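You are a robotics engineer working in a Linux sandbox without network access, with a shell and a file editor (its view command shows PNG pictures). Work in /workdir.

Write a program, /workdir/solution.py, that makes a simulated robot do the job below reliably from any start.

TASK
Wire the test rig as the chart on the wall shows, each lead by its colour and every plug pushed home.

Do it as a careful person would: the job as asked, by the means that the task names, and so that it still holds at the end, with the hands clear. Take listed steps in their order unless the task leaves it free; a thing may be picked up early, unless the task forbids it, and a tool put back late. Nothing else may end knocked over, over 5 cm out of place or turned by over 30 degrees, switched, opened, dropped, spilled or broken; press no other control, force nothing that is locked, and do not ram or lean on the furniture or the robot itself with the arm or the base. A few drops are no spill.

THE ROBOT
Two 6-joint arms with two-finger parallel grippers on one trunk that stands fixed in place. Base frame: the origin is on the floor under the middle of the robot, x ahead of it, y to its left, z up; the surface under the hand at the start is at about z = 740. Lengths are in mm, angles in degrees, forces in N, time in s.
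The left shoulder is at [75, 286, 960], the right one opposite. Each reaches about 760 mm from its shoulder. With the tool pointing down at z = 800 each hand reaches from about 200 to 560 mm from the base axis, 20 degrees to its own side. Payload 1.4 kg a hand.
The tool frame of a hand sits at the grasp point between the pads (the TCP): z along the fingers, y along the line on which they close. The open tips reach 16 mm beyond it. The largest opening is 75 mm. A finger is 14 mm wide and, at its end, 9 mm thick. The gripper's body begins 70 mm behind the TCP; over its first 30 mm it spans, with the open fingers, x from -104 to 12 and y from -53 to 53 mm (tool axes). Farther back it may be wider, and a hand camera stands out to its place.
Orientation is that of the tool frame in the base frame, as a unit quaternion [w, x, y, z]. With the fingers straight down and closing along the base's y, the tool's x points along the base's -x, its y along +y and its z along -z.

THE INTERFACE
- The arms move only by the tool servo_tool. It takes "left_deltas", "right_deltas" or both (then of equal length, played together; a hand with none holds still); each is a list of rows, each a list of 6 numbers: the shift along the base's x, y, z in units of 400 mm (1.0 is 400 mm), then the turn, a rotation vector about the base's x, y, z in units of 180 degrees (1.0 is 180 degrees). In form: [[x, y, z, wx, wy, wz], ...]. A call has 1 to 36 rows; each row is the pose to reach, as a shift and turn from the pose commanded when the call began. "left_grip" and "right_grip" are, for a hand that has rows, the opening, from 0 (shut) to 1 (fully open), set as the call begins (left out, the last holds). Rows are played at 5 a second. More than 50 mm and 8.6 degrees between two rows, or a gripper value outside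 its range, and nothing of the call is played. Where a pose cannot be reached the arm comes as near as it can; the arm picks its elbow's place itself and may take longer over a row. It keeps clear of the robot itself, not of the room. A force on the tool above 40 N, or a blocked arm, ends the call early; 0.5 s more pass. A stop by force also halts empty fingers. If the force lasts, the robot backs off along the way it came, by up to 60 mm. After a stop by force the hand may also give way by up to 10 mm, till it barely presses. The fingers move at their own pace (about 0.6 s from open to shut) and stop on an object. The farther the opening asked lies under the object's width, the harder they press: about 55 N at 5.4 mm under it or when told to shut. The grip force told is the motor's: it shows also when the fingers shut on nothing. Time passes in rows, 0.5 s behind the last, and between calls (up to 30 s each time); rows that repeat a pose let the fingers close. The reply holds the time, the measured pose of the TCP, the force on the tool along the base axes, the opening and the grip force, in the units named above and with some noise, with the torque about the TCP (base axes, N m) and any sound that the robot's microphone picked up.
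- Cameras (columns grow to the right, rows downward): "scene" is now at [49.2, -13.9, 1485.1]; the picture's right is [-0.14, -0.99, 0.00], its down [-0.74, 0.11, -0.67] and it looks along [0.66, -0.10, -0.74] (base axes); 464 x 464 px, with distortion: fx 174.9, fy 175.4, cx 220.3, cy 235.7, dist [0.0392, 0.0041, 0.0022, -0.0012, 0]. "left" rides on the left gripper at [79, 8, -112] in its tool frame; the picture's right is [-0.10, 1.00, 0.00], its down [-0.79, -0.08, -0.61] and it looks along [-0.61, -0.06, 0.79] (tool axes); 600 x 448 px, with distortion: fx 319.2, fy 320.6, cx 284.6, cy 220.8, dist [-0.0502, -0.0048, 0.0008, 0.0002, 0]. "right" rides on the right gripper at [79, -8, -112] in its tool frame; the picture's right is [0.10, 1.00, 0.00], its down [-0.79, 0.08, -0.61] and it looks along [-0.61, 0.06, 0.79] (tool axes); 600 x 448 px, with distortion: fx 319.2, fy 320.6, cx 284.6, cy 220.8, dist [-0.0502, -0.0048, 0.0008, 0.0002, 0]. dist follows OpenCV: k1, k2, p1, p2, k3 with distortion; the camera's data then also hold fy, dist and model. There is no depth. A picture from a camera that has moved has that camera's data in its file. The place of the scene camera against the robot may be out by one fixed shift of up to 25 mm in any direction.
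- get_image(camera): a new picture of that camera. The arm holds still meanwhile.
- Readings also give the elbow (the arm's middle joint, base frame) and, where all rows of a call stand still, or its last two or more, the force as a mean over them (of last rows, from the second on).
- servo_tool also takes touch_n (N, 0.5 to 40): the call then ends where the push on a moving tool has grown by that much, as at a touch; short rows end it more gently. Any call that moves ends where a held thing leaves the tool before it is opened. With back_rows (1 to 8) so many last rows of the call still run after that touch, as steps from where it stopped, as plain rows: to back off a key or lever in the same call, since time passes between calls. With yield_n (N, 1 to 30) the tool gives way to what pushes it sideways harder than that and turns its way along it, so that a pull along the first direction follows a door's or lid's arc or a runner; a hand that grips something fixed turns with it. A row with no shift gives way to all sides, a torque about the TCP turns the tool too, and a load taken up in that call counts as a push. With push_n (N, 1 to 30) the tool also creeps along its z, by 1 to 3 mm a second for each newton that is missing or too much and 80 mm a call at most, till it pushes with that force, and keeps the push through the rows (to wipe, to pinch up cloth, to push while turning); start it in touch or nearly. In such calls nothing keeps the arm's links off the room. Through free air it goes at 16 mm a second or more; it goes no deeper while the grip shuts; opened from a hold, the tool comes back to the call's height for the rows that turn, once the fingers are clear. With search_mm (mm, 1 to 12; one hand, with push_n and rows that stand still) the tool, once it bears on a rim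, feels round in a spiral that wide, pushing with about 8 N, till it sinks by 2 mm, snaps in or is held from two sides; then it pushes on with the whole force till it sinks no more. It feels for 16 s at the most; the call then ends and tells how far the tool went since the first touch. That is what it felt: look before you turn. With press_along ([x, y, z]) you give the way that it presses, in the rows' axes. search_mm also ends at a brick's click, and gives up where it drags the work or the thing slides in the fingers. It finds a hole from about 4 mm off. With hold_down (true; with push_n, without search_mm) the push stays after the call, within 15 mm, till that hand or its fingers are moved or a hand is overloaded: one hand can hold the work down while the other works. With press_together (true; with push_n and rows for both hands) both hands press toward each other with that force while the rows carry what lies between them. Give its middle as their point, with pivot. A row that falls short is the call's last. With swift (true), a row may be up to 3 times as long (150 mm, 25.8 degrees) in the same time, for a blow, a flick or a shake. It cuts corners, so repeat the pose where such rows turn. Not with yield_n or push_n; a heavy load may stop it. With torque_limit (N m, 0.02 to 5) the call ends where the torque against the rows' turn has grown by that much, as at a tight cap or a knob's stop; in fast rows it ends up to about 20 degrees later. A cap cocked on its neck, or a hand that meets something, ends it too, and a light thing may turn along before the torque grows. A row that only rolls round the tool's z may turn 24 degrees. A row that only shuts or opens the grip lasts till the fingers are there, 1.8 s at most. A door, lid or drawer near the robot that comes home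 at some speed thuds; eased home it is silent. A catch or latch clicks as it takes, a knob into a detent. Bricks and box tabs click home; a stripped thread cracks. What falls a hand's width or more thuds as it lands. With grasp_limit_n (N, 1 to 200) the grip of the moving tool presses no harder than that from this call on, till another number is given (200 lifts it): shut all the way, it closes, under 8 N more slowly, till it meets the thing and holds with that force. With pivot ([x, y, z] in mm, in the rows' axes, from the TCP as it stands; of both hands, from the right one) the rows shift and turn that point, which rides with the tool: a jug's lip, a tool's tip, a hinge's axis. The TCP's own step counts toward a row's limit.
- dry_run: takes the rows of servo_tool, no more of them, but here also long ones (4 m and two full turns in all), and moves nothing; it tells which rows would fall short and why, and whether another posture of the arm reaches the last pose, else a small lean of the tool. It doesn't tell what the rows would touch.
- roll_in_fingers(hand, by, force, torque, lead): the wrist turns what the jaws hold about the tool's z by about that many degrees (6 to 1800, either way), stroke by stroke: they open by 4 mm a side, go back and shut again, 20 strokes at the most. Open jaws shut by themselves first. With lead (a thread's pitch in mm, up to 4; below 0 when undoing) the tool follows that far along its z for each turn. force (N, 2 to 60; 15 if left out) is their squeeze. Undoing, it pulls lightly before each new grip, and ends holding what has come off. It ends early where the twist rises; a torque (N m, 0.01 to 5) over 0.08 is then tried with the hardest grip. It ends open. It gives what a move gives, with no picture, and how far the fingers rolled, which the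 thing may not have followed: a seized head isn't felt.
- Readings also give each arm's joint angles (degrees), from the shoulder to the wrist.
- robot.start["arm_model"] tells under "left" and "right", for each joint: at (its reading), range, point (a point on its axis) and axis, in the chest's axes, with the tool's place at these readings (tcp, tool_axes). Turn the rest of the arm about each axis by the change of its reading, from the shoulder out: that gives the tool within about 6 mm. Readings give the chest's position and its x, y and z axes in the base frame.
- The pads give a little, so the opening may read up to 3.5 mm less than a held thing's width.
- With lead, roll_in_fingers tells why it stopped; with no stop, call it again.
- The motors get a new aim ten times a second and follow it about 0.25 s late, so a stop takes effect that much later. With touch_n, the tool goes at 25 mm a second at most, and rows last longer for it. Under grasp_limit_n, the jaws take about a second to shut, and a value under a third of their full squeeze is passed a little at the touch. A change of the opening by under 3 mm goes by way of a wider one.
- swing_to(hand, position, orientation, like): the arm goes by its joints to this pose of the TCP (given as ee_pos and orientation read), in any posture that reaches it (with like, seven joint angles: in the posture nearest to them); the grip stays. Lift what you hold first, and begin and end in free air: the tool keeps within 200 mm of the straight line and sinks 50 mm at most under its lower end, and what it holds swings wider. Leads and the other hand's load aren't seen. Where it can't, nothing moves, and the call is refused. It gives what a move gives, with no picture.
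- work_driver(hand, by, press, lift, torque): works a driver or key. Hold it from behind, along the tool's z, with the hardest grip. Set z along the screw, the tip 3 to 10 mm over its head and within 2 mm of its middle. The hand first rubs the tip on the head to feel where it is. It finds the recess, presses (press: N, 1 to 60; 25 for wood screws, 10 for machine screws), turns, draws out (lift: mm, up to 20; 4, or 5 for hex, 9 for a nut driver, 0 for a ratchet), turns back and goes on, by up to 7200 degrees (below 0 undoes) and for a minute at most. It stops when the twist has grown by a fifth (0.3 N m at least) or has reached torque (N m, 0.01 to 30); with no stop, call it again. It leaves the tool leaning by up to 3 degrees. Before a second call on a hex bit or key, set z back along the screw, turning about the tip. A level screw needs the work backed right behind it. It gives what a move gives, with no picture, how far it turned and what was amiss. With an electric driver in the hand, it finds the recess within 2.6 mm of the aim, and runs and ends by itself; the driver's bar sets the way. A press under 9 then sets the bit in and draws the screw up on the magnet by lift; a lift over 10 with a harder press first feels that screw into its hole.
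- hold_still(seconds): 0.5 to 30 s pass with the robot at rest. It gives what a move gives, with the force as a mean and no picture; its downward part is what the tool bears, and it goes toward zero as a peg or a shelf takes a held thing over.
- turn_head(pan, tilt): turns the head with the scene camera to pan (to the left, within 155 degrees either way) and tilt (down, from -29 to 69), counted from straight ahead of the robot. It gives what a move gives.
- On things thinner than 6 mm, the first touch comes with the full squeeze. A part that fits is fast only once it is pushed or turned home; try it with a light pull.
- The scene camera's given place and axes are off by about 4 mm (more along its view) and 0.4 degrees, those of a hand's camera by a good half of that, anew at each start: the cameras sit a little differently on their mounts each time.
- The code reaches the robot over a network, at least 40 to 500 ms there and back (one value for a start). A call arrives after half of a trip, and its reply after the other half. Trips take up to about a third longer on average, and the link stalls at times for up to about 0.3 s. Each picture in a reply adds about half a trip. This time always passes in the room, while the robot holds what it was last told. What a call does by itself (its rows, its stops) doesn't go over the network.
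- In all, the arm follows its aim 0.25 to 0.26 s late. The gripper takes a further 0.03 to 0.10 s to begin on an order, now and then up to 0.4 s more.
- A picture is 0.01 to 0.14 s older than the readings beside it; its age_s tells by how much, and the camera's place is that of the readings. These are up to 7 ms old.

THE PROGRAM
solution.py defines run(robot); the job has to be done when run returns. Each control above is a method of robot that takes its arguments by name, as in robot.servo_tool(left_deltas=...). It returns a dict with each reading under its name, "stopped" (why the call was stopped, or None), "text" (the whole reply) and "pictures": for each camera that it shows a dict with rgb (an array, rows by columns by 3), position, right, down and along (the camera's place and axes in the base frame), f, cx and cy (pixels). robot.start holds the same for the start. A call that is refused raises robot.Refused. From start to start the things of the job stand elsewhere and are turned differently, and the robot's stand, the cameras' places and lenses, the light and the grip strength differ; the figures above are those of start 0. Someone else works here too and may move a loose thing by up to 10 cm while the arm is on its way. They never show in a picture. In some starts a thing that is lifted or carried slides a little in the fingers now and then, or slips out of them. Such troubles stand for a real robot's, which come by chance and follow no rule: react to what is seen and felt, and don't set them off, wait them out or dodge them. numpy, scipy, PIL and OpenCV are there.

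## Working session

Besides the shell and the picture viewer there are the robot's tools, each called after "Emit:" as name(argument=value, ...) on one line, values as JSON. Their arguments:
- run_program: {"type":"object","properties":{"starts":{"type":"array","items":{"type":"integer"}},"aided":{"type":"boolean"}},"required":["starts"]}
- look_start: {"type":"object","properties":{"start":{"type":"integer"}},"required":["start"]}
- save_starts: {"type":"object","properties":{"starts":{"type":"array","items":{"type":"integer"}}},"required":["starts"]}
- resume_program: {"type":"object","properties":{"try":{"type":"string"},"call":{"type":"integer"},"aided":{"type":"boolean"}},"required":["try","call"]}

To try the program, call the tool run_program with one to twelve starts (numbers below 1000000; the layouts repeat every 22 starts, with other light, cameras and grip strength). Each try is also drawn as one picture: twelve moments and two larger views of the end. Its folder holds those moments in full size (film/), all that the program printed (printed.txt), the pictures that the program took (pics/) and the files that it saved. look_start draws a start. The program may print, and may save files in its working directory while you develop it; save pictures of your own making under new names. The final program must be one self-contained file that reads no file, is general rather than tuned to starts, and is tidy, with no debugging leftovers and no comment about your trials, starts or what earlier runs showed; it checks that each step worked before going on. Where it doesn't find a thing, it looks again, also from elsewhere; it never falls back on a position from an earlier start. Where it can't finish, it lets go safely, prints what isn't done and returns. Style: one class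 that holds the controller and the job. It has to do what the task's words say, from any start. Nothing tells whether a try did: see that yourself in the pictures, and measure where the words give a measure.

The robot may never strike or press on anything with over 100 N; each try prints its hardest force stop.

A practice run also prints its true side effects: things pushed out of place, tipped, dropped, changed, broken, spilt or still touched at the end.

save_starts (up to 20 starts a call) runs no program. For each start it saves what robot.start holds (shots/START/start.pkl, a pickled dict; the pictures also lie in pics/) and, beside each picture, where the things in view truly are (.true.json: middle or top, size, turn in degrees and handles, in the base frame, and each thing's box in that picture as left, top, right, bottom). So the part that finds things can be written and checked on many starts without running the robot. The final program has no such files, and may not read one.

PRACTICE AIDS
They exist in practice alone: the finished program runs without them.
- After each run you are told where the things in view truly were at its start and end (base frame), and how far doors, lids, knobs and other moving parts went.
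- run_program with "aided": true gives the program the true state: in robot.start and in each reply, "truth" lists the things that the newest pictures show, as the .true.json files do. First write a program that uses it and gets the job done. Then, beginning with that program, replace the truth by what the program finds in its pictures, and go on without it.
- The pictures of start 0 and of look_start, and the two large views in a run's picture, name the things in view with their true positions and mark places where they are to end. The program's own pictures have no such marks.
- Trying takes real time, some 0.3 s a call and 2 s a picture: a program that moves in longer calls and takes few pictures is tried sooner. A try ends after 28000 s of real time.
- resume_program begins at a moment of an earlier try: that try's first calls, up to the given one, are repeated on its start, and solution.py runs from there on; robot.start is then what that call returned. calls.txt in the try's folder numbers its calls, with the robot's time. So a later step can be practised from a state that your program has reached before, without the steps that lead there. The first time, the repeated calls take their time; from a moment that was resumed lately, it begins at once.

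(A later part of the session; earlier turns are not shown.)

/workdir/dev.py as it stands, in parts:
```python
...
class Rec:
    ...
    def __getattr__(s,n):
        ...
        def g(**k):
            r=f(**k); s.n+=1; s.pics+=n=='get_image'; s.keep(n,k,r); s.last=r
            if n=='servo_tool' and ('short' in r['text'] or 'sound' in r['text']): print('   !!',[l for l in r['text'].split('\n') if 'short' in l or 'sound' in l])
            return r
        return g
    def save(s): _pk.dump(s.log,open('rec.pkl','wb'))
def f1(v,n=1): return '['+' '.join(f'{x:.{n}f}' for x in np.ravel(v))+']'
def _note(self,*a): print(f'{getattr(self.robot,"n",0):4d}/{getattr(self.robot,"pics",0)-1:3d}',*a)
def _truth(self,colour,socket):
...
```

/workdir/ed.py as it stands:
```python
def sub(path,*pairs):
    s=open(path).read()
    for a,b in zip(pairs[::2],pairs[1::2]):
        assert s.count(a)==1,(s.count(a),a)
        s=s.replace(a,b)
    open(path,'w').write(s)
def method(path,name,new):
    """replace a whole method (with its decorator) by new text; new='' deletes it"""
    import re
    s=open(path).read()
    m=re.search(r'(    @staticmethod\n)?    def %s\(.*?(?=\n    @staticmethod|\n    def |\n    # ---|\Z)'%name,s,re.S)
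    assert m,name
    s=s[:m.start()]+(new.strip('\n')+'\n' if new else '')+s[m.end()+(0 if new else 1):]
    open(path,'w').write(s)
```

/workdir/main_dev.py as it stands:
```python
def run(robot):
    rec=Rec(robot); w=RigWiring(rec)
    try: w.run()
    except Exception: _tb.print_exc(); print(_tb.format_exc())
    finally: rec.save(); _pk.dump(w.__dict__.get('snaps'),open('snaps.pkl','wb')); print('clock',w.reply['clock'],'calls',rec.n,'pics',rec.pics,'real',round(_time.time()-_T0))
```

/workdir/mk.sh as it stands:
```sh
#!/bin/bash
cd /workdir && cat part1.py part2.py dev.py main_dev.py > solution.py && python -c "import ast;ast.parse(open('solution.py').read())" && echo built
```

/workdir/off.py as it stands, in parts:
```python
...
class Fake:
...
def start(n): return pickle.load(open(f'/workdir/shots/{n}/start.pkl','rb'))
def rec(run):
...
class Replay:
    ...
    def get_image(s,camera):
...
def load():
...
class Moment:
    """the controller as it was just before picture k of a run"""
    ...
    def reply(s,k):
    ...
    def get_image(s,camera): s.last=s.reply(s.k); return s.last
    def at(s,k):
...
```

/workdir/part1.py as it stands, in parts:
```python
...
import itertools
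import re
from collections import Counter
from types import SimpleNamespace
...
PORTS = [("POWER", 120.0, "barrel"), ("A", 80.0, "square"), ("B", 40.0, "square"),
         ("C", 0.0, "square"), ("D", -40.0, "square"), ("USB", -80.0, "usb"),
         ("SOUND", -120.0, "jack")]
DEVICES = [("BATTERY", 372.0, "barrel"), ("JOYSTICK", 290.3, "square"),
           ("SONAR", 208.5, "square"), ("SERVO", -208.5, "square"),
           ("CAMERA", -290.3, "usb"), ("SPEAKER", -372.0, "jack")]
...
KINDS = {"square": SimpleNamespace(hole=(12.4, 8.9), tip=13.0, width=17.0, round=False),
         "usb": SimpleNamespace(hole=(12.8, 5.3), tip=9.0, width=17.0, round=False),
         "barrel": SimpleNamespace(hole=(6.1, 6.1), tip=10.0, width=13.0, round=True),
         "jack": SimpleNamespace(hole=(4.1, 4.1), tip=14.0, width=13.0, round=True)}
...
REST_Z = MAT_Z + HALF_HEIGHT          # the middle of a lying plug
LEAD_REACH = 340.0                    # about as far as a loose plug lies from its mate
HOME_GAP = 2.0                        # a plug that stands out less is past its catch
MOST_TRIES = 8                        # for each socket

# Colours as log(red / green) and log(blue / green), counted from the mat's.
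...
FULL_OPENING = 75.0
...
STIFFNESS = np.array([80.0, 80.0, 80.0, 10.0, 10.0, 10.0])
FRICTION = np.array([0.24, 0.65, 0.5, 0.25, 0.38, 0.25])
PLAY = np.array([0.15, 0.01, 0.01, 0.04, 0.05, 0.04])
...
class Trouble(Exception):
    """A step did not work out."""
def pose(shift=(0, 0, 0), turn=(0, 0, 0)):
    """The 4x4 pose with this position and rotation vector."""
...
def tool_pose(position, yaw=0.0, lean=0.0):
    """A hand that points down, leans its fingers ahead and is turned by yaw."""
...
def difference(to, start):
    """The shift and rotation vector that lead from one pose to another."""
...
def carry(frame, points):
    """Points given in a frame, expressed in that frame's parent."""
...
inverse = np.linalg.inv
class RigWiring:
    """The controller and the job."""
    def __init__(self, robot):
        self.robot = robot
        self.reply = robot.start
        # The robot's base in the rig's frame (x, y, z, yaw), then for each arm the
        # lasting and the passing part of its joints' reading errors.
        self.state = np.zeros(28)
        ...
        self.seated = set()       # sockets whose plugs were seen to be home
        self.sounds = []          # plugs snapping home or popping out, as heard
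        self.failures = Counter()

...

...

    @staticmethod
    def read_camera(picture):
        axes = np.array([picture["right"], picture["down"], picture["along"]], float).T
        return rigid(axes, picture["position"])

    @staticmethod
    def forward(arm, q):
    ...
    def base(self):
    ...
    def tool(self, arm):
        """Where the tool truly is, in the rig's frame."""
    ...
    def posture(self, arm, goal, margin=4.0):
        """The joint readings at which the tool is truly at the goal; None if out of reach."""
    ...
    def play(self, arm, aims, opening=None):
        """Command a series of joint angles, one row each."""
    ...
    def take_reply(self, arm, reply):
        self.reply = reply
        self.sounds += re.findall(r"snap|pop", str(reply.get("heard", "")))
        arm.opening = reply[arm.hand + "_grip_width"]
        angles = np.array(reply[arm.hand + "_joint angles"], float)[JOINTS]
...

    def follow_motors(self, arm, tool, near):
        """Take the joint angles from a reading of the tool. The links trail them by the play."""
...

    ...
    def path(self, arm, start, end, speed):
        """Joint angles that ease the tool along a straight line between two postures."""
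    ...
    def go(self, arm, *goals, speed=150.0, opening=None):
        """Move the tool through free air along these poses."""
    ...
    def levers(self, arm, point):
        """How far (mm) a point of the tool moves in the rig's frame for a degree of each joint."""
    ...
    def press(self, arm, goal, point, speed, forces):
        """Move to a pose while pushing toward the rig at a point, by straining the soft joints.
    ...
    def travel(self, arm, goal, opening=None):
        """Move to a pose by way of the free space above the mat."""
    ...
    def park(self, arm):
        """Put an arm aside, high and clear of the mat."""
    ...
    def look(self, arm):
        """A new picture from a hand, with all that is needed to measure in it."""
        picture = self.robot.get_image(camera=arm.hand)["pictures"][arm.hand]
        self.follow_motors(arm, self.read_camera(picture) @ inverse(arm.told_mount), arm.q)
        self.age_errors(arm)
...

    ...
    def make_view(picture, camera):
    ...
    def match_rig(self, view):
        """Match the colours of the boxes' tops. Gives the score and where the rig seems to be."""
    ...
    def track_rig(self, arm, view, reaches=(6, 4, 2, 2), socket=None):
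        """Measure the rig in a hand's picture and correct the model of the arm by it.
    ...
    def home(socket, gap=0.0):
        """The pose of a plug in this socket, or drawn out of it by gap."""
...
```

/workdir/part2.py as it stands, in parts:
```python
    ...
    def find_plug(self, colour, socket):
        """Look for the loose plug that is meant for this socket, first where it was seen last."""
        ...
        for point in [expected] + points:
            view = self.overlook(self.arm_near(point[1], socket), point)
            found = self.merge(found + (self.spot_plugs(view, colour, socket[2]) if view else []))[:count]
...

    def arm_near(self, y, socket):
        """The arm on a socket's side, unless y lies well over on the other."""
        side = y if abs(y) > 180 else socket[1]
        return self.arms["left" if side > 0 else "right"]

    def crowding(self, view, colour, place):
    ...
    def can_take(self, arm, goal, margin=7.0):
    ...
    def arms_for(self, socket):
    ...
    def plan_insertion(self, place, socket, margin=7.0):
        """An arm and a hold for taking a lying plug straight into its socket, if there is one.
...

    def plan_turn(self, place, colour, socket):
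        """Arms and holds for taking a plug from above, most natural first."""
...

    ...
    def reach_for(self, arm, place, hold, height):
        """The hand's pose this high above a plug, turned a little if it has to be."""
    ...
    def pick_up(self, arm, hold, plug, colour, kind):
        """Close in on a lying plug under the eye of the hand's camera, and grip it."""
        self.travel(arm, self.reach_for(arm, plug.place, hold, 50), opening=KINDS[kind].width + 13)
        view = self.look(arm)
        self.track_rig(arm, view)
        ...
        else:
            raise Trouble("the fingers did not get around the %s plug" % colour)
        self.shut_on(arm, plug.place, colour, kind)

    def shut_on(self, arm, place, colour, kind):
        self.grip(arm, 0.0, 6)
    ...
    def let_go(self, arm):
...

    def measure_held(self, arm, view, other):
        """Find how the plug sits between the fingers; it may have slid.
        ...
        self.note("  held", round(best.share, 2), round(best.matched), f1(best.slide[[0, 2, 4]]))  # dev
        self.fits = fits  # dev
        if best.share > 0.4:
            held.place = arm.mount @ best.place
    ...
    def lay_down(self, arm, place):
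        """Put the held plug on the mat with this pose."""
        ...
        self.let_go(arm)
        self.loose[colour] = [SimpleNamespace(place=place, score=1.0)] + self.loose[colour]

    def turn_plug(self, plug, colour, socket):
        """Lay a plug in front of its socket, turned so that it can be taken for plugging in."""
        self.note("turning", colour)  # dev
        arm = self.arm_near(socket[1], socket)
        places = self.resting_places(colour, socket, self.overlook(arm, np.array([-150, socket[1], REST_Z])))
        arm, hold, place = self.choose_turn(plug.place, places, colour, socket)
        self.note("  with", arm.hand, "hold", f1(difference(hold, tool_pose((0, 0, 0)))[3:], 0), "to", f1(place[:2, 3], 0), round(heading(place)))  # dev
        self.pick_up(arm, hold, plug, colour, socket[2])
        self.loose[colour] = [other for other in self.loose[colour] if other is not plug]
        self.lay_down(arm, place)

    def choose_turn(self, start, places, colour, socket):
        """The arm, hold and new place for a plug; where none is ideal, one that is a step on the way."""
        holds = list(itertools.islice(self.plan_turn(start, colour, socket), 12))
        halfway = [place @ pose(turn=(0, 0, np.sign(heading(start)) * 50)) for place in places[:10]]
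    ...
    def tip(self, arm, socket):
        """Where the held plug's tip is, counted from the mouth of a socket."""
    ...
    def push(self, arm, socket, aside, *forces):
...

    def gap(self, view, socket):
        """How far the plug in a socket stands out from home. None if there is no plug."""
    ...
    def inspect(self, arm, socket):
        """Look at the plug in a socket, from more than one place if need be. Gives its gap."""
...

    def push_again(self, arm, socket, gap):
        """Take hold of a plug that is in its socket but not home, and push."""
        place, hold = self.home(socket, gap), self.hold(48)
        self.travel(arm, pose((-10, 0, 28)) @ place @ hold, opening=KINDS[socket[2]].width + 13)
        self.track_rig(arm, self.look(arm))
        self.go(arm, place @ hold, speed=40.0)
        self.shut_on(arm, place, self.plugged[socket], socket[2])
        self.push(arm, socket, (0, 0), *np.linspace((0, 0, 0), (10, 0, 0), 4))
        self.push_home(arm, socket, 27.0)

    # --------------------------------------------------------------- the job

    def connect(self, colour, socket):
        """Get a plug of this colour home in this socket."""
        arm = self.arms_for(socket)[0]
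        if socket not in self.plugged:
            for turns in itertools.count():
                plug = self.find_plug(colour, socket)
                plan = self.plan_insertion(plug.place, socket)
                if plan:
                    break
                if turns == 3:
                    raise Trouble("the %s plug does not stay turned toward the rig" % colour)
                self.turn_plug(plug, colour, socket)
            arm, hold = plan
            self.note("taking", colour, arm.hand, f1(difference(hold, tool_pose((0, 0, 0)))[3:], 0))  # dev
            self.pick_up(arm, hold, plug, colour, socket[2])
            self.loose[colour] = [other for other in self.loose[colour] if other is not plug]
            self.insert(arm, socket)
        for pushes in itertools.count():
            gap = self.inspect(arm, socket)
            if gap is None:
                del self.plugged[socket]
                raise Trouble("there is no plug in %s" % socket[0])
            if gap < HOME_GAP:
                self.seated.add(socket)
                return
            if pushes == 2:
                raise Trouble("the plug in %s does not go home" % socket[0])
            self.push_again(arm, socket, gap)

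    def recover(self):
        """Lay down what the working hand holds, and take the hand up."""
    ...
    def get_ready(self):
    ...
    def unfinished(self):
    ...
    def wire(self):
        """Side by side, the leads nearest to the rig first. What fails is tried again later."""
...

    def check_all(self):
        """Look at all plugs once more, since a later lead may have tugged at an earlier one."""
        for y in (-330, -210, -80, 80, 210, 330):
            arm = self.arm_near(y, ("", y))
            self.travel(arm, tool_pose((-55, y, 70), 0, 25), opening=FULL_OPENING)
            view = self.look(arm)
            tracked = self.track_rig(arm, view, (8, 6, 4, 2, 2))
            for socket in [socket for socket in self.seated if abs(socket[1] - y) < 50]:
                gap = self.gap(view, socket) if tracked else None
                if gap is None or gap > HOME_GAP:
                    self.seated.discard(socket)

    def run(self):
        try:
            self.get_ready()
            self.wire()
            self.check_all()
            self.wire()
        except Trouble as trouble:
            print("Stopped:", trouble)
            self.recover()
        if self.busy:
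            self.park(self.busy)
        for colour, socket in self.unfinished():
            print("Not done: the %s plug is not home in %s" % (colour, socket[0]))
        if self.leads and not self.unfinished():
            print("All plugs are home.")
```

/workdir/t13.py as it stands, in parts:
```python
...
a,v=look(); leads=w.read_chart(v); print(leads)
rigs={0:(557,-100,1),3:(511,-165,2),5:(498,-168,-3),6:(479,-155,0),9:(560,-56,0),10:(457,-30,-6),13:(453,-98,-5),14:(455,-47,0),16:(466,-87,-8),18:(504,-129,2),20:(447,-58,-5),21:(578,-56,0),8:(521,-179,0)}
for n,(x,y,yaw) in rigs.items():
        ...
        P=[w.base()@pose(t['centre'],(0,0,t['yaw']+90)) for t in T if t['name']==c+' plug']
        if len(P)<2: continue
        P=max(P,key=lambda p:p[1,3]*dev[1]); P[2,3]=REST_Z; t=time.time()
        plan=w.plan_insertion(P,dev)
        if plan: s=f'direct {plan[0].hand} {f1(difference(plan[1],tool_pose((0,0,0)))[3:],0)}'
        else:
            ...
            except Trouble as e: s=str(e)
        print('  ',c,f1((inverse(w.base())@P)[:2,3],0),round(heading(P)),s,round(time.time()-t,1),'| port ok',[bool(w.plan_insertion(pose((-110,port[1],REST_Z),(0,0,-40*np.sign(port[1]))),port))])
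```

```bash
cd /workdir; cat > /tmp/e1.py <<'EOF'
import sys; sys.path.insert(0,'/workdir')
from ed import *
sub('part2.py','''        self.fits = fits  # dev
''','')
sub('part1.py','''        self.sounds = []          # plugs snapping home or popping out, as heard
''','''        self.snapped = False      # whether a plug was heard to snap home
        self.popped = False       # whether a plug was heard to come out
''','''        self.sounds += re.findall(r"snap|pop", str(reply.get("heard", "")))
''','''        self.listen(reply)
''','''    def follow_motors(''','''    def listen(self, reply):
        heard = str(reply.get("heard", ""))
        self.snapped |= "snap" in heard
        self.popped |= "pop" in heard
        if heard not in ("", "None", "[]"): self.note("  heard", heard)  # dev

    def follow_motors(''','import re\n','',
'''        picture = self.robot.get_image(camera=arm.hand)["pictures"][arm.hand]
''','''        reply = self.robot.get_image(camera=arm.hand)
        self.listen(reply)
        picture = reply["pictures"][arm.hand]
''','''HOME_GAP = 2.0                        # a plug that stands out less is past its catch
''','''HOME_GAP = 2.0                        # a plug that stands out less is past its catch
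GAP_DOUBT = 1.2                       # how much too wide that gap may look
''','''FRICTION = np''','''WRIST_YAW = 4
FRICTION = np''')
for m in 'take_aim push feel_for_socket push_home insert push_again connect check_all run'.split(): method('part2.py',m,'')
sub('part2.py','''    def gap(self, view, socket):''','''    def push(self, arm, socket, shift, forces):
        """Shift the hand as it is turned now, while it pushes the held plug toward a socket."""
        self.press(arm, pose(shift) @ self.tool(arm), np.array([0, socket[1], 0]), 10.0, forces)
        self.note("  push", max(forces), f1(self.tip(arm, socket)), self.truth(arm.held.colour, socket))  # dev

    def line_up(self, arm, socket, side):
        """Measure the socket and the held plug, and bring its tip just before the socket."""
        self.go(arm, self.aim(arm, socket, -28, (0, -7)), speed=60.0)
        far = self.look(arm)
        if not (self.track_rig(arm, far, socket=socket) or self.track_rig(arm, far, (14, 9, 6, 4, 2, 2))):
            raise Trouble("the rig was lost from view")
        self.note("  rig", round(far.rig.share, 2), round(far.rig.matched), f1(far.start[1:3]), f1(far.rig.change))  # dev
        self.check_grip(arm)
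        self.go(arm, self.aim(arm, socket, -5, (side, 1)), speed=50.0)
        near = self.look(arm)
        self.track_rig(arm, near, (3, 2, 2))
        self.note("  rig", round(near.rig.share, 2), round(near.rig.matched), f1(near.rig.change))  # dev
        if not self.measure_held(arm, near, far):
            raise Trouble("the %s plug does not sit right in the fingers" % arm.held.colour)
        if np.any(np.abs(self.tip(arm, socket) - (-5, side, 1)) > (3.0, 3.5, 3.0)):
            self.note("  again", f1(self.tip(arm, socket)))  # dev
            self.go(arm, self.aim(arm, socket, -14, (side, 0)), self.aim(arm, socket, -5, (side, 1)), speed=50.0)
            self.track_rig(arm, self.look(arm), (3, 2, 2))
        self.note("  before", f1(self.tip(arm, socket)))  # dev
        self.trim(arm, socket, side)
        self.note("  trimmed", f1(self.tip(arm, socket)), self.truth(arm.held.colour, socket))  # dev

    def trim(self, arm, socket, side):
        """Take the tip sideways by the wrist's yaw joint alone, which moves most finely."""
        for _ in range(4):
            miss = side - self.tip(arm, socket)[1]
            if abs(miss) < 0.35:
                return
            turn = miss / self.levers(arm, np.array([0, socket[1], 0]))[1, WRIST_YAW]
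            slack = FRICTION + PLAY - np.sign(turn) * (arm.aim - arm.link - arm.sag)
            aim = arm.aim.copy()
            aim[WRIST_YAW] += turn + np.sign(turn) * max(slack[WRIST_YAW], 0.0)
            self.play(arm, [aim, aim])

    def poke(self, arm, socket):
        """Press the tip on the face and advance. True if it went into the socket.

        The push swings the tip up onto the face, and as the soft wrist gives way
        to the advance, the tip slides down across the socket.
        """
        self.snapped = False
        depth, _, height = self.tip(arm, socket)
        self.push(arm, socket, (11 - depth, 0, -1 - height), (0.0, 3.5, 3.5))
        return self.snapped or self.tip(arm, socket)[0] > 6.5

    def push_home(self, arm, socket):
        """Push the held plug in, harder each time till it is heard to snap home, and let go of it."""
        self.plugged[socket] = arm.held.colour
        try:
            for force in (12.0, 18.0, 24.0):
                ahead = max(KINDS[socket[2]].tip + 2 - self.tip(arm, socket)[0], 0.0)
                self.push(arm, socket, (ahead, 0, 0), (3.5, 6.0, *np.linspace(6.0, force, 4)[1:],
                                                       force + 0.5, *np.linspace(force, 3.5, 4)))
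                if self.snapped:
                    break
            self.push(arm, socket, (0, 0, 0), (3.5, 0.0))
        except Trouble as trouble:
            print("While pushing:", trouble)
        self.let_go(arm)
        self.go(arm, pose((-12, 0, 32)) @ self.tool(arm), speed=80.0)

    def insert(self, arm, socket):
        """Bring the held plug to its socket and push it home."""
        self.travel(arm, self.aim(arm, socket, -34, (0, -3)))
        for side in (0.0, 0.0, 1.0, -1.0, 2.0, -2.0):
            self.check_grip(arm)
            self.line_up(arm, socket, side)
            if self.poke(arm, socket):
                self.push_home(arm, socket)
                return
        raise Trouble("the %s plug did not go into %s" % (arm.held.colour, socket[0]))

    def gap(self, view, socket):''',
'''    # --------------------------------------------------------------- the job
''','''    def push_again(self, arm, socket, gap):
        """Take hold of a plug that is in its socket but not home, and push."""
        place, hold = self.home(socket, gap), self.hold(48)
        self.travel(arm, pose((-10, 0, 28)) @ place @ hold, opening=KINDS[socket[2]].width + 13)
        self.track_rig(arm, self.look(arm))
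        self.go(arm, place @ hold, speed=40.0)
        self.shut_on(arm, place, self.plugged[socket], socket[2])
        self.snapped = False
        self.push(arm, socket, (0, 0, 0), (0.0, 3.5))
        self.push_home(arm, socket)

    # --------------------------------------------------------------- the job

    def fetch(self, colour, socket):
        """Get the plug for a socket into a hand, ready for plugging in. Gives that arm."""
        for _ in range(4):
            plug = self.find_plug(colour, socket)
            plan = self.plan_insertion(plug.place, socket)
            if plan:
                self.note("taking", colour, plan[0].hand, f1(difference(plan[1], tool_pose((0, 0, 0)))[3:], 0))  # dev
                self.pick_up(*plan, plug, colour, socket[2])
                return plan[0]
            self.turn_plug(plug, colour, socket)
        raise Trouble("the %s plug does not stay turned toward the rig" % colour)

    def connect(self, colour, socket):
        """Get a plug of this colour home in this socket."""
        arm = self.arms_for(socket)[0]
        gap = self.inspect(arm, socket) if socket in self.plugged else None
        if gap is None:
            self.plugged.pop(socket, None)
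            arm = self.fetch(colour, socket)
            self.insert(arm, socket)
        elif gap > HOME_GAP:
            self.push_again(arm, socket, gap)
        if gap is None or gap > HOME_GAP:
            gap = self.inspect(arm, socket)
        if not (self.snapped if gap is None else gap < HOME_GAP + GAP_DOUBT):
            raise Trouble("the plug is not home")
        self.seated.add(socket)
''',
'''    def measure_held(''','''    @staticmethod
    def check_grip(arm):
        if arm.opening < KINDS[arm.held.kind].width - 6:
            raise Trouble("the %s plug slipped out" % arm.held.colour)

    def measure_held(''',
'''        self.pick_up(arm, hold, plug, colour, socket[2])
        self.loose[colour] = [other for other in self.loose[colour] if other is not plug]
        self.lay_down(arm, place)
''','''        self.pick_up(arm, hold, plug, colour, socket[2])
        self.lay_down(arm, place)
''',
'''        self.travel(arm, self.reach_for(arm, plug.place, hold, 50), opening=KINDS[kind].width + 13)
''','''        others = [other for other in self.loose[colour] if other is not plug]
        self.travel(arm, self.reach_for(arm, plug.place, hold, 50), opening=KINDS[kind].width + 13)
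''',
'''        self.shut_on(arm, plug.place, colour, kind)
''','''        self.shut_on(arm, plug.place, colour, kind)
        self.loose[colour] = others
''',
'''        self.loose[colour] = [SimpleNamespace(place=place, score=1.0)] + self.loose[colour]
''','''        self.loose[colour] = [SimpleNamespace(place=place, score=1.0)] + self.loose[colour]
        self.go(arm, pose((0, 0, 35)) @ self.tool(arm), speed=100.0)
''',
'self.arm_near(point[1], socket)','self.arm_near(point[1], socket[1])',
'self.arm_near(socket[1], socket)','self.arms_for(socket)[0]',
'''    def arm_near(self, y, socket):
        """The arm on a socket's side, unless y lies well over on the other."""
        side = y if abs(y) > 180 else socket[1]
        return self.arms["left" if side > 0 else "right"]
''','''    def arm_near(self, y, side):
        """The arm on this side, unless y lies well over on the other."""
        return self.arms["left" if (y if abs(y) > 180 else side) > 0 else "right"]
''')
s=open('part2.py').read().rstrip('\n')+'''

    def check_all(self):
        """Look at all plugs once more, since a later lead may have tugged at an earlier one."""
        wary, self.popped = self.popped, False
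        for y in (-330, -210, -80, 80, 210, 330):
            arm = self.arm_near(y, y)
            self.travel(arm, tool_pose((-55, y, 70), 0, 25), opening=FULL_OPENING)
            view = self.look(arm)
            tracked = self.track_rig(arm, view, (8, 6, 4, 2, 2))
            for socket in [socket for socket in self.seated if abs(socket[1] - y) < 50]:
                gap = self.gap(view, socket) if tracked else None
                if wary if gap is None else gap > HOME_GAP + GAP_DOUBT * (not wary):
                    self.seated.discard(socket)

    def run(self):
        try:
            self.get_ready()
            self.wire()
            for _ in range(3):
                seated = len(self.seated)
                self.check_all()
                if len(self.seated) == seated:
                    break
                self.wire()
        except (Trouble, self.robot.Refused) as trouble:
            print("Stopped:", trouble)
            self.recover()
        try:
            if self.busy:
                self.park(self.busy)
        except (Trouble, self.robot.Refused) as trouble:
            print("While parking:", trouble)
        for colour, socket in self.unfinished():
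            print("Not done: the %s plug is not home in %s" % (colour, socket[0]))
        if not self.leads:
            print("Not done: no lead is wired")
        elif not self.unfinished():
            print("All plugs are home.")
'''
open('part2.py','w').write(s)
sub('dev.py',"""def _note(self,*a): print(f'{getattr(self.robot,"n",0):4d}/{getattr(self.robot,"pics",0)-1:3d}',*a)""",
"""_LOG=None; _print=print
def _note(self,*a): _print(f'{getattr(self.robot,"n",0):4d}/{getattr(self.robot,"pics",0)-1:3d}',*a,file=_LOG,flush=True)
def print(*a,**k):
    if _LOG: _print('##',*a,file=_LOG,flush=True)
    _print(*a,**k)""",
"""            if n=='servo_tool' and ('short' in r['text'] or 'sound' in r['text']): print('   !!',[l for l in r['text'].split('\\n') if 'short' in l or 'sound' in l])
""","""            if n=='servo_tool' and 'short' in r['text']: _print('   !!',[l for l in r['text'].split('\\n') if 'short' in l],file=_LOG)
""")
sub('main_dev.py',"    rec=Rec(robot);","    global _LOG; _LOG=open('log.txt','w')\n    rec=Rec(robot);")
EOF
python /tmp/e1.py; ./mk.sh; python - <<'EOF'
import pickle
L=pickle.load(open('/workdir/runs/020_start1/rec.pkl','rb'))
from collections import Counter
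print(Counter((n,repr(r.get('heard','none'))) for n,k,r in L))
EOF
time python t13.py | grep -v "direct"
```

```text
built
Counter({('servo_tool', "'none'"): 657, ('get_image', "'none'"): 227, ('servo_tool', "'snap'"): 15, ('servo_tool', "'pop'"): 4, ('start', "'none'"): 1, ('turn_head', "'none'"): 1})
True
chart ['red', 'blue', 'yellow', None, 'green', 'white', 'purple'] ['red', 'yellow', 'blue', 'green', 'white', 'purple']
{'red': (('BATTERY', 372.0, 'barrel'), ('POWER', 120.0, 'barrel')), 'yellow': (('JOYSTICK', 290.3, 'square'), ('B', 40.0, 'square')), 'green': (('SERVO', -208.5, 'square'), ('D', -40.0, 'square')), 'blue': (('SONAR', 208.5, 'square'), ('A', 80.0, 'square')), 'purple': (('SPEAKER', -372.0, 'jack'), ('SOUND', -120.0, 'jack')), 'white': (('CAMERA', -290.3, 'usb'), ('USB', -80.0, 'usb'))}
layout 0
layout 3
   red [299 159] 89 turn left [0 15 0] -> [-120 342] 40 1.1 | port ok [True]
   yellow [469 182] 83 the yellow plug is out of reach 0.1 | port ok [True]
layout 5
layout 6
   red [210 263] 89 turn left [0 -15 0] -> [-120 342] 40 0.7 | port ok [True]
layout 9
   red [329 278] 127 turn left [-3 -15 -24] -> [-120 342] 40 0.8 | port ok [True]
layout 10
   green [189 -453] -93 turn right [-10 -15 1] -> [-120 -178] -40 1.1 | port ok [True]
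   blue [364 233] 105 turn left [0 0 0] -> [-120 178] 40 0.9 | port ok [True]
   white [417 -356] -72 the white plug is out of reach 0.1 | port ok [True]
layout 13
   red [224 214] 93 turn left [0 0 0] -> [-120 342] 40 0.7 | port ok [True]
layout 14
   yellow [312 285] 106 turn left [0 0 0] -> [-120 260] 40 0.5 | port ok [True]
layout 16
   red [219 259] 94 turn left [0 -15 0] -> [-120 342] 40 0.4 | port ok [True]
   white [415 -403] -65 the white plug is out of reach 0.0 | port ok [True]
layout 18
   red [314 154] 86 turn left [0 0 0] -> [-120 342] 40 0.7 | port ok [True]
layout 20
   yellow [204 262] 92 turn left [10 -15 -1] -> [-120 260] 40 0.7 | port ok [True]
layout 21
layout 8
   red [239 161] 100 turn left [2 15 -12] -> [-120 342] 40 0.9 | port ok [True]
real	0m14.273s
user	0m13.994s
sys	0m0.335s
```

```bash
cd /workdir; ls shots shots/3/pics; cat > t25.py <<'EOF'
from off import *
from tools import mont
globals().update(load())
import json,glob
ims=[]
for n in eval(sys.argv[1]):
    s=start(n); w=RigWiring(Fake(s)); w.state[:4]=(-530,80,-778,0); p=s['pictures']['scene']
    v=w.make_view(p,w.base()@w.read_camera(p)); sc,rig=w.match_rig(v); w.state[:4]=difference(inverse(rig)@w.base(),np.eye(4))[[0,1,2,5]]
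    v=w.make_view(p,w.base()@w.read_camera(p))
    T=json.load(open(glob.glob(f'shots/{n}/pics/*scene*.true.json')[0]))['things']
    print(n,round(sc,2),f1(difference(inverse(w.base()),np.eye(4))[[0,1,5]],0),' '.join(t['name'][0]+f1(carry(w.base(),t['centre'])[:2],0)+str(int((t['yaw']+90+w.state[3]+180)%360-180)) for t in T if t['name'].endswith('plug')))
EOF
python t25.py "range(22)"
```

```text
shots:
0
1
10
11
12
13
14
15
16
17
18
19
2
20
21
22
23
3
4
44
45
5
6
7
8
9

shots/3/pics:
000_left.json
000_left.png
000_left.true.json
000_right.json
000_right.png
000_right.true.json
000_scene.json
000_scene.png
000_scene.true.json
0 0.47 [552 -106 2] r[-207 414]90 r[-200 65]-89 y[-172 417]93 y[-153 64]-86 b[-62 394]88 b[-73 41]-91 g[-256 15]94 g[-231 -338]-85 w[-142 -51]82 w[-185 -398]-97
1 0.32 [632 39 3] r[-381 361]87 r[-399 11]-93 y[-298 354]93 y[-277 1]-87 b[-162 339]79 b[-232 -6]-101 g[-337 -53]85 g[-366 -405]-95 w[-273 -94]83 w[-315 -441]-97
2 0.36 [519 -122 2] r[-240 426]85 r[-268 77]-94 y[-61 408]76 y[-155 68]-105 b[-103 427]94 b[-67 77]-84 g[-268 4]93 g[-244 -348]-86 w[-151 -16]86 w[-175 -364]-93
3 0.47 [511 -165 2] r[-204 329]89 r[-209 -21]-90 y[-33 348]83 y[-70 -3]-96 b[-125 422]99 b[-67 74]-80 g[-255 -33]88 g[-261 -386]-91 w[-172 40]88 w[-179 -309]-91
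4 0.28 [506 -96 2] r[-231 343]97 r[-184 -4]-82 y[-143 359]89 y[-146 6]-90 b[-72 367]84 b[-103 15]-95 g[-260 -64]97 g[-211 -413]-82 w[-165 -69]91 w[-156 -417]-88
5 0.27 [498 -168 -3] r[-261 423]90 r[-261 74]-90 y[-157 419]88 y[-171 66]-92 b[-73 406]87 b[-92 54]-93 g[-252 -9]91 g[-245 -362]-89 w[-167 -2]95 w[-140 -350]-85
6 0.55 [479 -155 0] r[-269 418]89 r[-275 68]-91 y[-210 396]94 y[-184 44]-86 b[-154 413]95 b[-124 62]-85 g[-283 -26]95 g[-253 -378]-85 w[-168 -73]88 w[-183 -421]-92
7 0.29 [616 -48 2] r[-341 369]94 r[-312 20]-85 y[-251 418]86 y[-275 67]-93 b[-197 373]94 b[-169 21]-85 g[-326 -45]87 g[-342 -397]-92 w[-169 -72]71 w[-281 -403]-108
8 0.3 [521 -179 0] r[-282 340]100 r[-221 -4]-80 y[-60 424]74 y[-166 92]-96 b[-120 441]91 b[-73 89]-87 g[-269 -35]98 g[-221 -385]-82 w[-83 -4]96 w[-48 -351]-84
9 0.37 [560 -56 0] r[-231 334]127 r[-157 13]-96 y[-177 403]87 y[-193 54]-92 b[-76 413]83 b[-119 63]-97 g[-219 -52]87 g[-239 -404]-93 w[-45 -52]87 w[-65 -400]-93
10 0.32 [457 -30 -6] r[-248 365]97 r[-209 17]-83 y[-215 360]100 y[-155 12]-80 b[-120 252]105 b[-30 -90]-75 g[-203 -96]87 g[-222 -449]-93 w[-111 5]108 w[-6 -328]-72
11 0.4 [488 -50 0] r[-245 38]-81 y[-211 383]90 y[-211 30]-90 b[-94 348]91 b[-87 -5]-89 g[-300 -49]98 g[-251 -398]-82 w[-223 -39]93 w[-204 -387]-87 p[-175 -47]102
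12 0.4 [553 -31 -6] r[-260 305]91 r[-252 -45]-89 y[-226 340]96 y[-189 -11]-84 b[-168 340]94 b[-142 -12]-86 g[-197 -105]95 g[-167 -457]-85 w[-151 -84]115 w[-5 -401]-65
13 0.34 [453 -98 -5] r[-253 293]92 r[-240 -57]-87 y[-208 366]98 y[-156 17]-81 b[-93 385]95 b[-60 34]-84 g[-192 -76]86 w[-135 -76]84 w[-168 -423]-95 p[-83 -65]96
14 0.32 [455 -47 0] r[-244 396]86 r[-269 48]-94 y[-143 332]106 y[-47 -8]-74 b[-68 386]85 b[-101 35]-93 g[-227 -46]94 g[-203 -399]-86 w[-152 -10]91 w[-147 -359]-89
15 0.39 [530 -44 0] r[-238 366]81 r[-292 21]-99 y[-175 417]87 y[-193 65]-93 b[-121 300]99 b[-67 -49]-81 g[-136 23]69 g[-262 -307]-111 w[-164 -52]83 w[-206 -398]-97
16 0.36 [466 -87 -8] r[-290 311]93 r[-269 -39]-86 y[-204 379]90 y[-204 26]-89 b[-106 376]93 b[-82 24]-86 g[-210 -109]93 w[-150 -2]113 w[-9 -320]-65 p[-75 -68]98
17 0.39 [548 -119 0] r[-184 429]92 r[-174 79]-88 y[-127 324]105 y[-34 -16]-75 b[-105 435]96 b[-67 84]-84 g[-255 -10]95 g[-223 -362]-85 w[-178 13]97 w[-136 -333]-83
18 0.28 [504 -129 2] r[-183 288]86 r[-202 -61]-93 y[-162 372]91 y[-154 19]-88 b[-44 268]91 b[-35 -85]-88 g[-261 -14]96 g[-219 -365]-83 w[-151 -82]99 w[-73 -422]-77
19 0.45 [488 -44 0] r[-244 407]84 r[-278 59]-96 y[-178 331]105 y[-89 -11]-75 b[-132 412]94 b[-107 60]-86 g[-240 -40]81 g[-299 -388]-99 w[-161 39]83 w[-207 -307]-97
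20 0.38 [447 -58 -5] r[-228 410]90 r[-223 60]-89 y[-268 300]91 y[-260 -52]-88 b[-133 378]87 b[-148 25]-92 g[-192 -27]89 g[-192 -380]-90 w[-106 37]90 w[-102 -312]-89
21 0.33 [578 -56 0] r[-228 391]88 r[-240 41]-92 y[-165 417]83 y[-205 66]-97 b[-84 364]91 b[-77 11]-89 g[-234 -60]86 g[-259 -412]-94 w[-189 -32]94 w[-166 -381]-86
```

```bash
cd /workdir; cat > t26.py <<'EOF'
from off import *
globals().update(load())
for n,rig,p,h in ((3,(511,-165,2),(-33,348),83),(10,(457,-30,-2),(-30,-328),-70),(17,(548,-119,0),(-34,-16),-75),(12,(553,-31,-2),(-30,-401),-68),(14,(455,-47,0),(-47,-8),-74)):
    w=RigWiring(Fake(start(n))); w.state[:4]=difference(inverse(pose((*rig[:2],782.5),(0,0,rig[2]))),np.eye(4))[[0,1,2,5]]
    P=pose((*p,REST_Z),(0,0,h)); print(n, f1(w.arms['left'].limits,0))
    for hand in ('left','right'):
      a=w.arms[hand]
      for flip in (0,180):
        out=[]
        for roll in (-20,-10,0,10,20):
          s=''
          for lean in (-15,0,15,30):
            G=P@w.hold(lean,flip,roll,-2.0); x,y,z=carry(G,w.hand_points).T
            hit=((x>-14)&(z<-30)).any()*1+((x>-3)&(z<36)).any()*2+((x>8)&(z<85)).any()*4
            s+=('R' if w.posture(a,G,7.0) is None else '.')+(str(hit) if hit else '.')+' '
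          out.append(s)
        print('  ',hand,flip,'|'.join(out))
EOF
python t26.py
```

```text
3 [-148 -88 2 -88 2 -118 173 118 175 88 178 118]
   left 0 .2 .. .. R. |.6 .2 .. R. |.7 .7 .6 .6 |.7 .7 .7 .6 |.7 .7 R7 R6 
   left 180 .. .. .. .. |.. .. .. .2 |.6 .6 .6 .7 |.7 .7 .7 .7 |R7 R7 .7 .7 
   right 0 R2 R. R. .. |R6 R2 R. .. |R7 R7 R6 R6 |R7 R7 R7 R6 |R7 R7 R7 R6 
   right 180 R. R. R. R. |R. R. R. R2 |R6 R6 R6 R7 |R7 R7 R7 R7 |R7 R7 R7 R7 
10 [-148 -88 2 -88 2 -118 173 118 175 88 178 118]
   left 0 R7 R7 R7 R7 |R7 R7 R7 R7 |R7 R7 R7 R7 |R7 R7 R7 R. |R6 R6 R. R. 
   left 180 R7 R7 R7 R7 |R7 R7 R7 R7 |R3 R7 R7 R7 |R1 R1 R7 R7 |R. R. R. R6 
   right 0 .7 .7 .7 .7 |.7 .7 .7 .7 |.7 .7 .7 .7 |.7 .7 .7 .. |.6 .6 .. .. 
   right 180 .7 .7 R7 R7 |.7 .7 R7 R7 |.3 .7 R7 R7 |.1 R1 R7 R7 |.. R. R. R6 
17 [-148 -88 2 -88 2 -118 173 118 175 88 178 118]
   left 0 R7 R7 R7 R6 |R7 R7 R6 R6 |R7 R7 R6 R6 |R6 R6 R. .. |R6 R. R. .. 
   left 180 R7 R7 R7 R7 |R6 R7 R7 R7 |R2 R6 R6 R6 |R. R. R. R6 |R. R. R. R2 
   right 0 R7 R7 R7 R6 |.7 .7 R6 R6 |.7 .7 .6 .6 |.6 .6 .. .. |.6 .. .. .. 
   right 180 R7 R7 R7 R7 |R6 R7 .7 .7 |.2 .6 .6 .6 |.. .. .. .6 |.. .. .. .2 
12 [-148 -88 2 -88 2 -118 173 118 175 88 178 118]
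   left 0 R7 R7 R7 R7 |R7 R7 R7 R7 |R7 R7 R7 R7 |R7 R7 R7 R. |R6 R6 R. R. 
   left 180 R7 R7 R7 R7 |R7 R7 R7 R7 |R3 R7 R7 R7 |R1 R1 R7 R7 |R. R. R. R6 
   right 0 R7 R7 .7 .7 |R7 .7 .7 .7 |R7 .7 .7 .7 |.7 .7 .7 .. |.6 .6 .. .. 
   right 180 R7 R7 R7 R7 |R7 R7 R7 R7 |R3 R7 R7 R7 |R1 R1 R7 R7 |R. R. R. R6 
14 [-148 -88 2 -88 2 -118 173 118 175 88 178 118]
   left 0 R6 R6 .6 .6 |R6 R6 .6 .6 |R6 .6 .4 .. |R6 .2 .. .. |R2 .. .. .. 
   left 180 R6 R6 R6 R6 |R. R6 R6 R6 |R. R. R. R6 |R. R. R. R2 |R. R. R. R. 
   right 0 .6 .6 R6 R6 |.6 .6 .6 R6 |.6 .6 .4 R. |.6 .2 R. R. |.2 .. R. R. 
   right 180 R6 R6 .6 .6 |.. .6 .6 .6 |.. .. .. .6 |.. .. .. .2 |.. .. .. .. 
```

```bash
cd /workdir; cat > /tmp/e1.py <<'EOF'
import sys; sys.path.insert(0,'/workdir')
from ed import *
method('part2.py','plan_turn','''
    def plan_turn(self, place, socket):
        """Arms and holds for taking a plug from above, most natural first."""
        options = sorted(
            itertools.product((15, 0, -15, 30), (0, 12, -12, 24, -24), (0, 10, -10, 20, -20), (0, 180),
                              range(1 + (socket in PORTS))),
            key=lambda o: abs(o[0] - 12) / 15 + abs(o[1]) / 8 + abs(o[2]) / 5 + o[3] / 90 + 4 * o[4])
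        for lean, yaw, roll, flip, other in options:
            arm, hold = self.arms_for(socket)[other], self.hold(lean, yaw + flip, roll, -2.0)
            if self.can_take(arm, place @ hold):
                yield arm, hold, self.hold(lean, flip, 0.0, -2.0)
''')
sub('part2.py','self.plan_turn(start, colour, socket)','self.plan_turn(start, socket)','choose_turn(plug.place, places, colour, socket)','choose_turn(plug.place, places, colour, socket)')
sub('t13.py',"10:(457,-30,-6)","10:(457,-30,-1)","16:(466,-87,-8)","16:(466,-87,-3)","8:(521,-179,0)}","8:(521,-179,0),12:(553,-31,-2),17:(548,-119,0),2:(519,-122,2)}",
"        if len(P)<2: continue\n        P=max(P,key=lambda p:p[1,3]*dev[1]); P[2,3]=REST_Z; t=time.time()\n        plan=w.plan_insertion(P,dev)","        if len(P)<2: continue\n        if len(sys.argv)>1: dev,port=port,dev\n        P=max(P,key=lambda p:p[1,3]*(dev[1]-port[1])); P[2,3]=REST_Z; t=time.time()\n        plan=w.plan_insertion(P,dev)",
"f1((inverse(w.base())@P)[:2,3],0)","f1(P[:2,3],0)")
EOF
python /tmp/e1.py; python t13.py | grep -v "direct" | tail -n +4 | cut -d'|' -f1 | tr '\n' ' '; echo; python t13.py hub | grep -v "direct" | tail -n +4| cut -d'|' -f1 | tr '\n' ' '; cat t21.py; cat > t27.py <<'EOF'
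# socket anchor on the stand-off pictures
from off import *
g=load(); globals().update(g)
for run in sys.argv[1:]:
    M=Moment(run,g); out=[]; n=0
    for k in sorted(M.snaps):
        d=pickle.loads(M.snaps[k]); h=d['arms'][M.L[M.pics[k]][1]['camera']].held
        if not h: n=0; continue
        n+=1
        if n!=1: continue
        w,a,v=M.at(k); P=w.tool(a)@h.place; s=min(PORTS+DEVICES,key=lambda s:abs(s[1]-P[1,3]))
        t0=w.tip(a,s); w.track_rig(a,v); t1=w.tip(a,s); s1=v.rig.share
        w,a,v=M.at(k); ok=w.track_rig(a,v,socket=s); t2=w.tip(a,s)
        out.append(f"{k}{s[0][:3]} {s1:.2f}/{v.rig.share:.2f} z{t2[2]:.0f} {f1(t2-t1)}")
    print(run,' | '.join(out))
EOF
python t27.py 020_start1 020_start4 020_start0
```

```text
layout 0 layout 3    red [-201 331] 89 turn left [0 15 0] -> [-120 342] 40 0.6     yellow [-30 348] 83 turn left [-20 -15 3] -> [-120 260] 40 0.1  layout 5 layout 6    red [-269 418] 89 turn left [0 -15 0] -> [-120 342] 40 0.4  layout 9    red [-231 334] 127 turn left [-3 -15 -24] -> [-120 342] 40 0.7  layout 10    green [-261 -428] -98 turn right [-10 -15 1] -> [-120 -178] -40 0.7  layout 13    red [-255 291] 93 turn left [0 0 0] -> [-120 342] 40 0.6  layout 14    yellow [-143 332] 106 turn left [0 0 0] -> [-120 260] 40 0.5  layout 16    red [-265 333] 89 turn left [0 -15 0] -> [-120 342] 40 0.6  layout 18    red [-180 289] 86 turn left [0 0 0] -> [-120 342] 40 0.6  layout 20    yellow [-270 298] 92 turn left [10 -15 -1] -> [-120 260] 40 0.9  layout 21 layout 8    red [-282 340] 100 turn left [2 15 -12] -> [-120 342] 40 0.9  layout 12 layout 17    yellow [-127 324] 105 turn left [-2 -15 -12] -> [-120 260] 40 0.6  layout 2 
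layout 0 layout 3 layout 5 layout 6 layout 9 layout 10 layout 13 layout 14    red [-269 48] -94 turn left [-10 -15 1] -> [-120 150] -40 1.0  layout 16 layout 18 layout 20    yellow [-259 -55] -88 turn left [-20 -15 3] -> [-120 70] -40 1.3  layout 21 layout 8 layout 12 layout 17 layout 2 from off import *
from tools import mont
g=load(); globals().update(g); ims=[]
for run,ks in eval(sys.argv[1]):
  M=Moment(run,g)
  for k in ks:
    w,a,v=M.at(k); w.note=lambda *a:None
    l=w.likeness(v,sys.argv[2]); im=bgr(v); m=np.dstack([(l*255).astype(np.uint8)]*3)
    ims+=[np.ascontiguousarray(x[::-1,::-1][130:400,90:510]) for x in (im,m)]
    cv2.putText(ims[-2],str(k),(5,20),0,.7,(0,255,255),2)
cv2.imwrite('tmp/a.png',mont(ims[::2]+ims[1::2],3) if len(ims)==6 else mont(ims,4,0.75))
020_start1 18SON 0.90/0.89 z-0 [0.0 0.1 0.0] | 25A 0.91/0.90 z-0 [-0.0 0.0 0.0] | 32JOY 0.84/0.87 z-2 [-0.0 -0.0 0.0] | 42B 0.90/0.93 z-1 [0.0 -0.0 0.0] | 49BAT 0.51/0.71 z-2 [-1.3 -0.5 -1.5] | 66POW 0.87/0.87 z4 [0.0 0.0 0.0] | 73SPE 0.78/0.85 z-1 [0.3 0.2 -0.1] | 80SOU 0.89/0.91 z-1 [-0.0 0.0 -0.0] | 87CAM 0.89/0.91 z-1 [0.0 0.0 -0.0] | 100CAM 0.86/0.89 z0 [-0.0 -0.0 0.0] | 119SER 0.93/0.93 z4 [0.0 0.0 0.0] | 128D 0.90/0.90 z4 [0.0 0.0 0.0] | 135CAM 0.93/0.91 z1 [0.0 -0.0 -0.0] | 148CAM 0.87/0.89 z1 [-0.0 0.0 0.0] | 162CAM 0.86/0.89 z0 [0.0 0.0 -0.0] | 168CAM 0.86/0.87 z0 [0.0 0.0 -0.0] | 187CAM 0.90/0.90 z-0 [0.0 0.0 -0.0] | 196CAM 0.91/0.90 z1 [0.1 -0.0 -0.0] | 209USB 0.90/0.90 z1 [-0.0 0.0 0.0]
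020_start4 18SON 0.89/0.86 z-1 [-0.0 0.1 0.0] | 25A 0.92/0.95 z0 [-0.0 0.0 0.0] | 32JOY 0.83/0.81 z1 [0.1 0.0 0.1] | 41B 0.92/0.93 z3 [-0.0 0.0 -0.0] | 56BAT 0.77/0.80 z1 [-0.0 0.0 -0.0] | 62POW 0.87/0.88 z-1 [0.0 -0.0 -0.0] | 75SPE 0.68/0.71 z-4 [-0.3 0.2 -0.0] | 82SOU 0.90/0.92 z-3 [-0.0 0.0 0.0] | 93SOU 0.89/0.89 z3 [0.0 0.0 0.0] | 115CAM 0.82/0.82 z0 [0.0 0.0 0.0] | 144SER 0.94/0.92 z0 [-0.0 0.0 0.0] | 169BAT 0.73/0.73 z3 [0.0 0.0 0.0] | 234POW 0.85/0.86 z-1 [-0.1 0.1 0.0] | 249CAM 0.84/0.84 z5 [0.0 0.0 0.0] | 286USB 0.90/0.90 z4 [0.0 0.0 0.0]
020_start0 18SON 0.92/0.93 z-2 [0.0 0.1 0.0] | 25A 0.91/0.92 z1 [0.0 -0.0 -0.0] | 32JOY 0.90/0.92 z1 [0.1 0.1 -0.0] | 45JOY 0.84/0.84 z1 [-0.0 -0.0 0.0] | 66B 0.92/0.92 z7 [0.0 0.0 0.0] | 107SPE 0.79/0.79 z0 [-0.1 -0.1 0.0] | 114SOU 0.89/0.91 z-1 [-0.0 0.0 -0.0] | 156SER 0.92/0.92 z8 [0.0 0.0 0.0] | 191JOY 0.85/0.83 z2 [-0.0 0.0 0.0] | 224POW 0.90/0.88 z1 [0.0 0.0 -0.0] | 329D 0.86/0.86 z8 [0.0 0.0 0.0]
```

```bash
cd /workdir; grep -E "gap (CAMERA|USB)|white" runs/020_start1/printed.txt | head -24 | cut -c1-200; python t21.py "[('020_start1',[84,86,89]),('020_start4',[113,117,288])]" white
```

```text
  10/  3 chart ['red', 'blue', 'yellow', None, 'green', 'white', 'purple'] ['red', 'yellow', 'blue', 'green', 'white', 'purple']
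  31/ 13 base [-502.2 -1.2 -780.2 -0.3] {'red': [('[-274 29]', -91, 1.09), ('[-275 382]', 88, 1.07)], 'yellow': [('[-151 27]', -85, 1.12), ('[-191 377]', 99, 1.11)], 'green': [('[-209 -30]', 88, 1.16)
 256/ 82 ===== white CAMERA clock 524.8 real 733
 258/ 83 seen white [-167 -419] [('[-167 -418]', -94, 1.11), ('[-142 -65]', 85, 0.9)]
 258/ 83 taking white right [0 -45 0]
white plug for CAMERA: the white plug did not go into CAMERA
 339/ 95 ===== white CAMERA clock 664.4 real 907
 341/ 96 seen white [-90 -291] [('[-89 -292]', 3, 1.05), ('[-141 -65]', 55, 0.98)]
 341/ 96 taking white right [0 -45 0]
 364/102   gap CAMERA [(3.1, 0.31), (3.4, 0.24), (5.1, 0.25), (5.4, 0.31), (11.8, 0.31)] cover 0.01 T[483 -295 749] -96.0 89
 366/103   gap CAMERA [(1.0, 0.28), (5.6, 0.31), (5.9, 0.38), (6.2, 0.38), (9.3, 0.22)] cover 0.0 T[483 -295 749] -96.0 89
 368/104   gap CAMERA [(0.5, 0.1), (6.4, 0.22), (6.4, 0.21), (6.8, 0.24), (7.3, 0.22)] cover 0.53 T[483 -295 749] -96.0 89
white plug for CAMERA: there is no plug in CAMERA
 370/104 ===== white USB clock 716.6 real 989
 372/105 seen white [-141 -65] [('[-142 -66]', 56, 1.08), ('[-21 -298]', -9, 0.98)]
 372/105 taking white right [0 -45 0]
white plug for USB: the white plug was lost from view
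 380/108 ===== white USB clock 736.7 real 1018
 382/109 seen white [-142 -66] [('[-141 -66]', 56, 1.08), ('[-21 -298]', -9, 0.97)]
 382/109 taking white right [0 -45 0]
white plug for USB: the white plug was lost from view
 444/130 ===== white CAMERA clock 859.4 real 1182
 446/131 seen white [-21 -298] [('[-21 -295]', -6, 0.98), ('[-140 -61]', 58, 0.82)]
 446/131 taking white right [0 -45 0]
```

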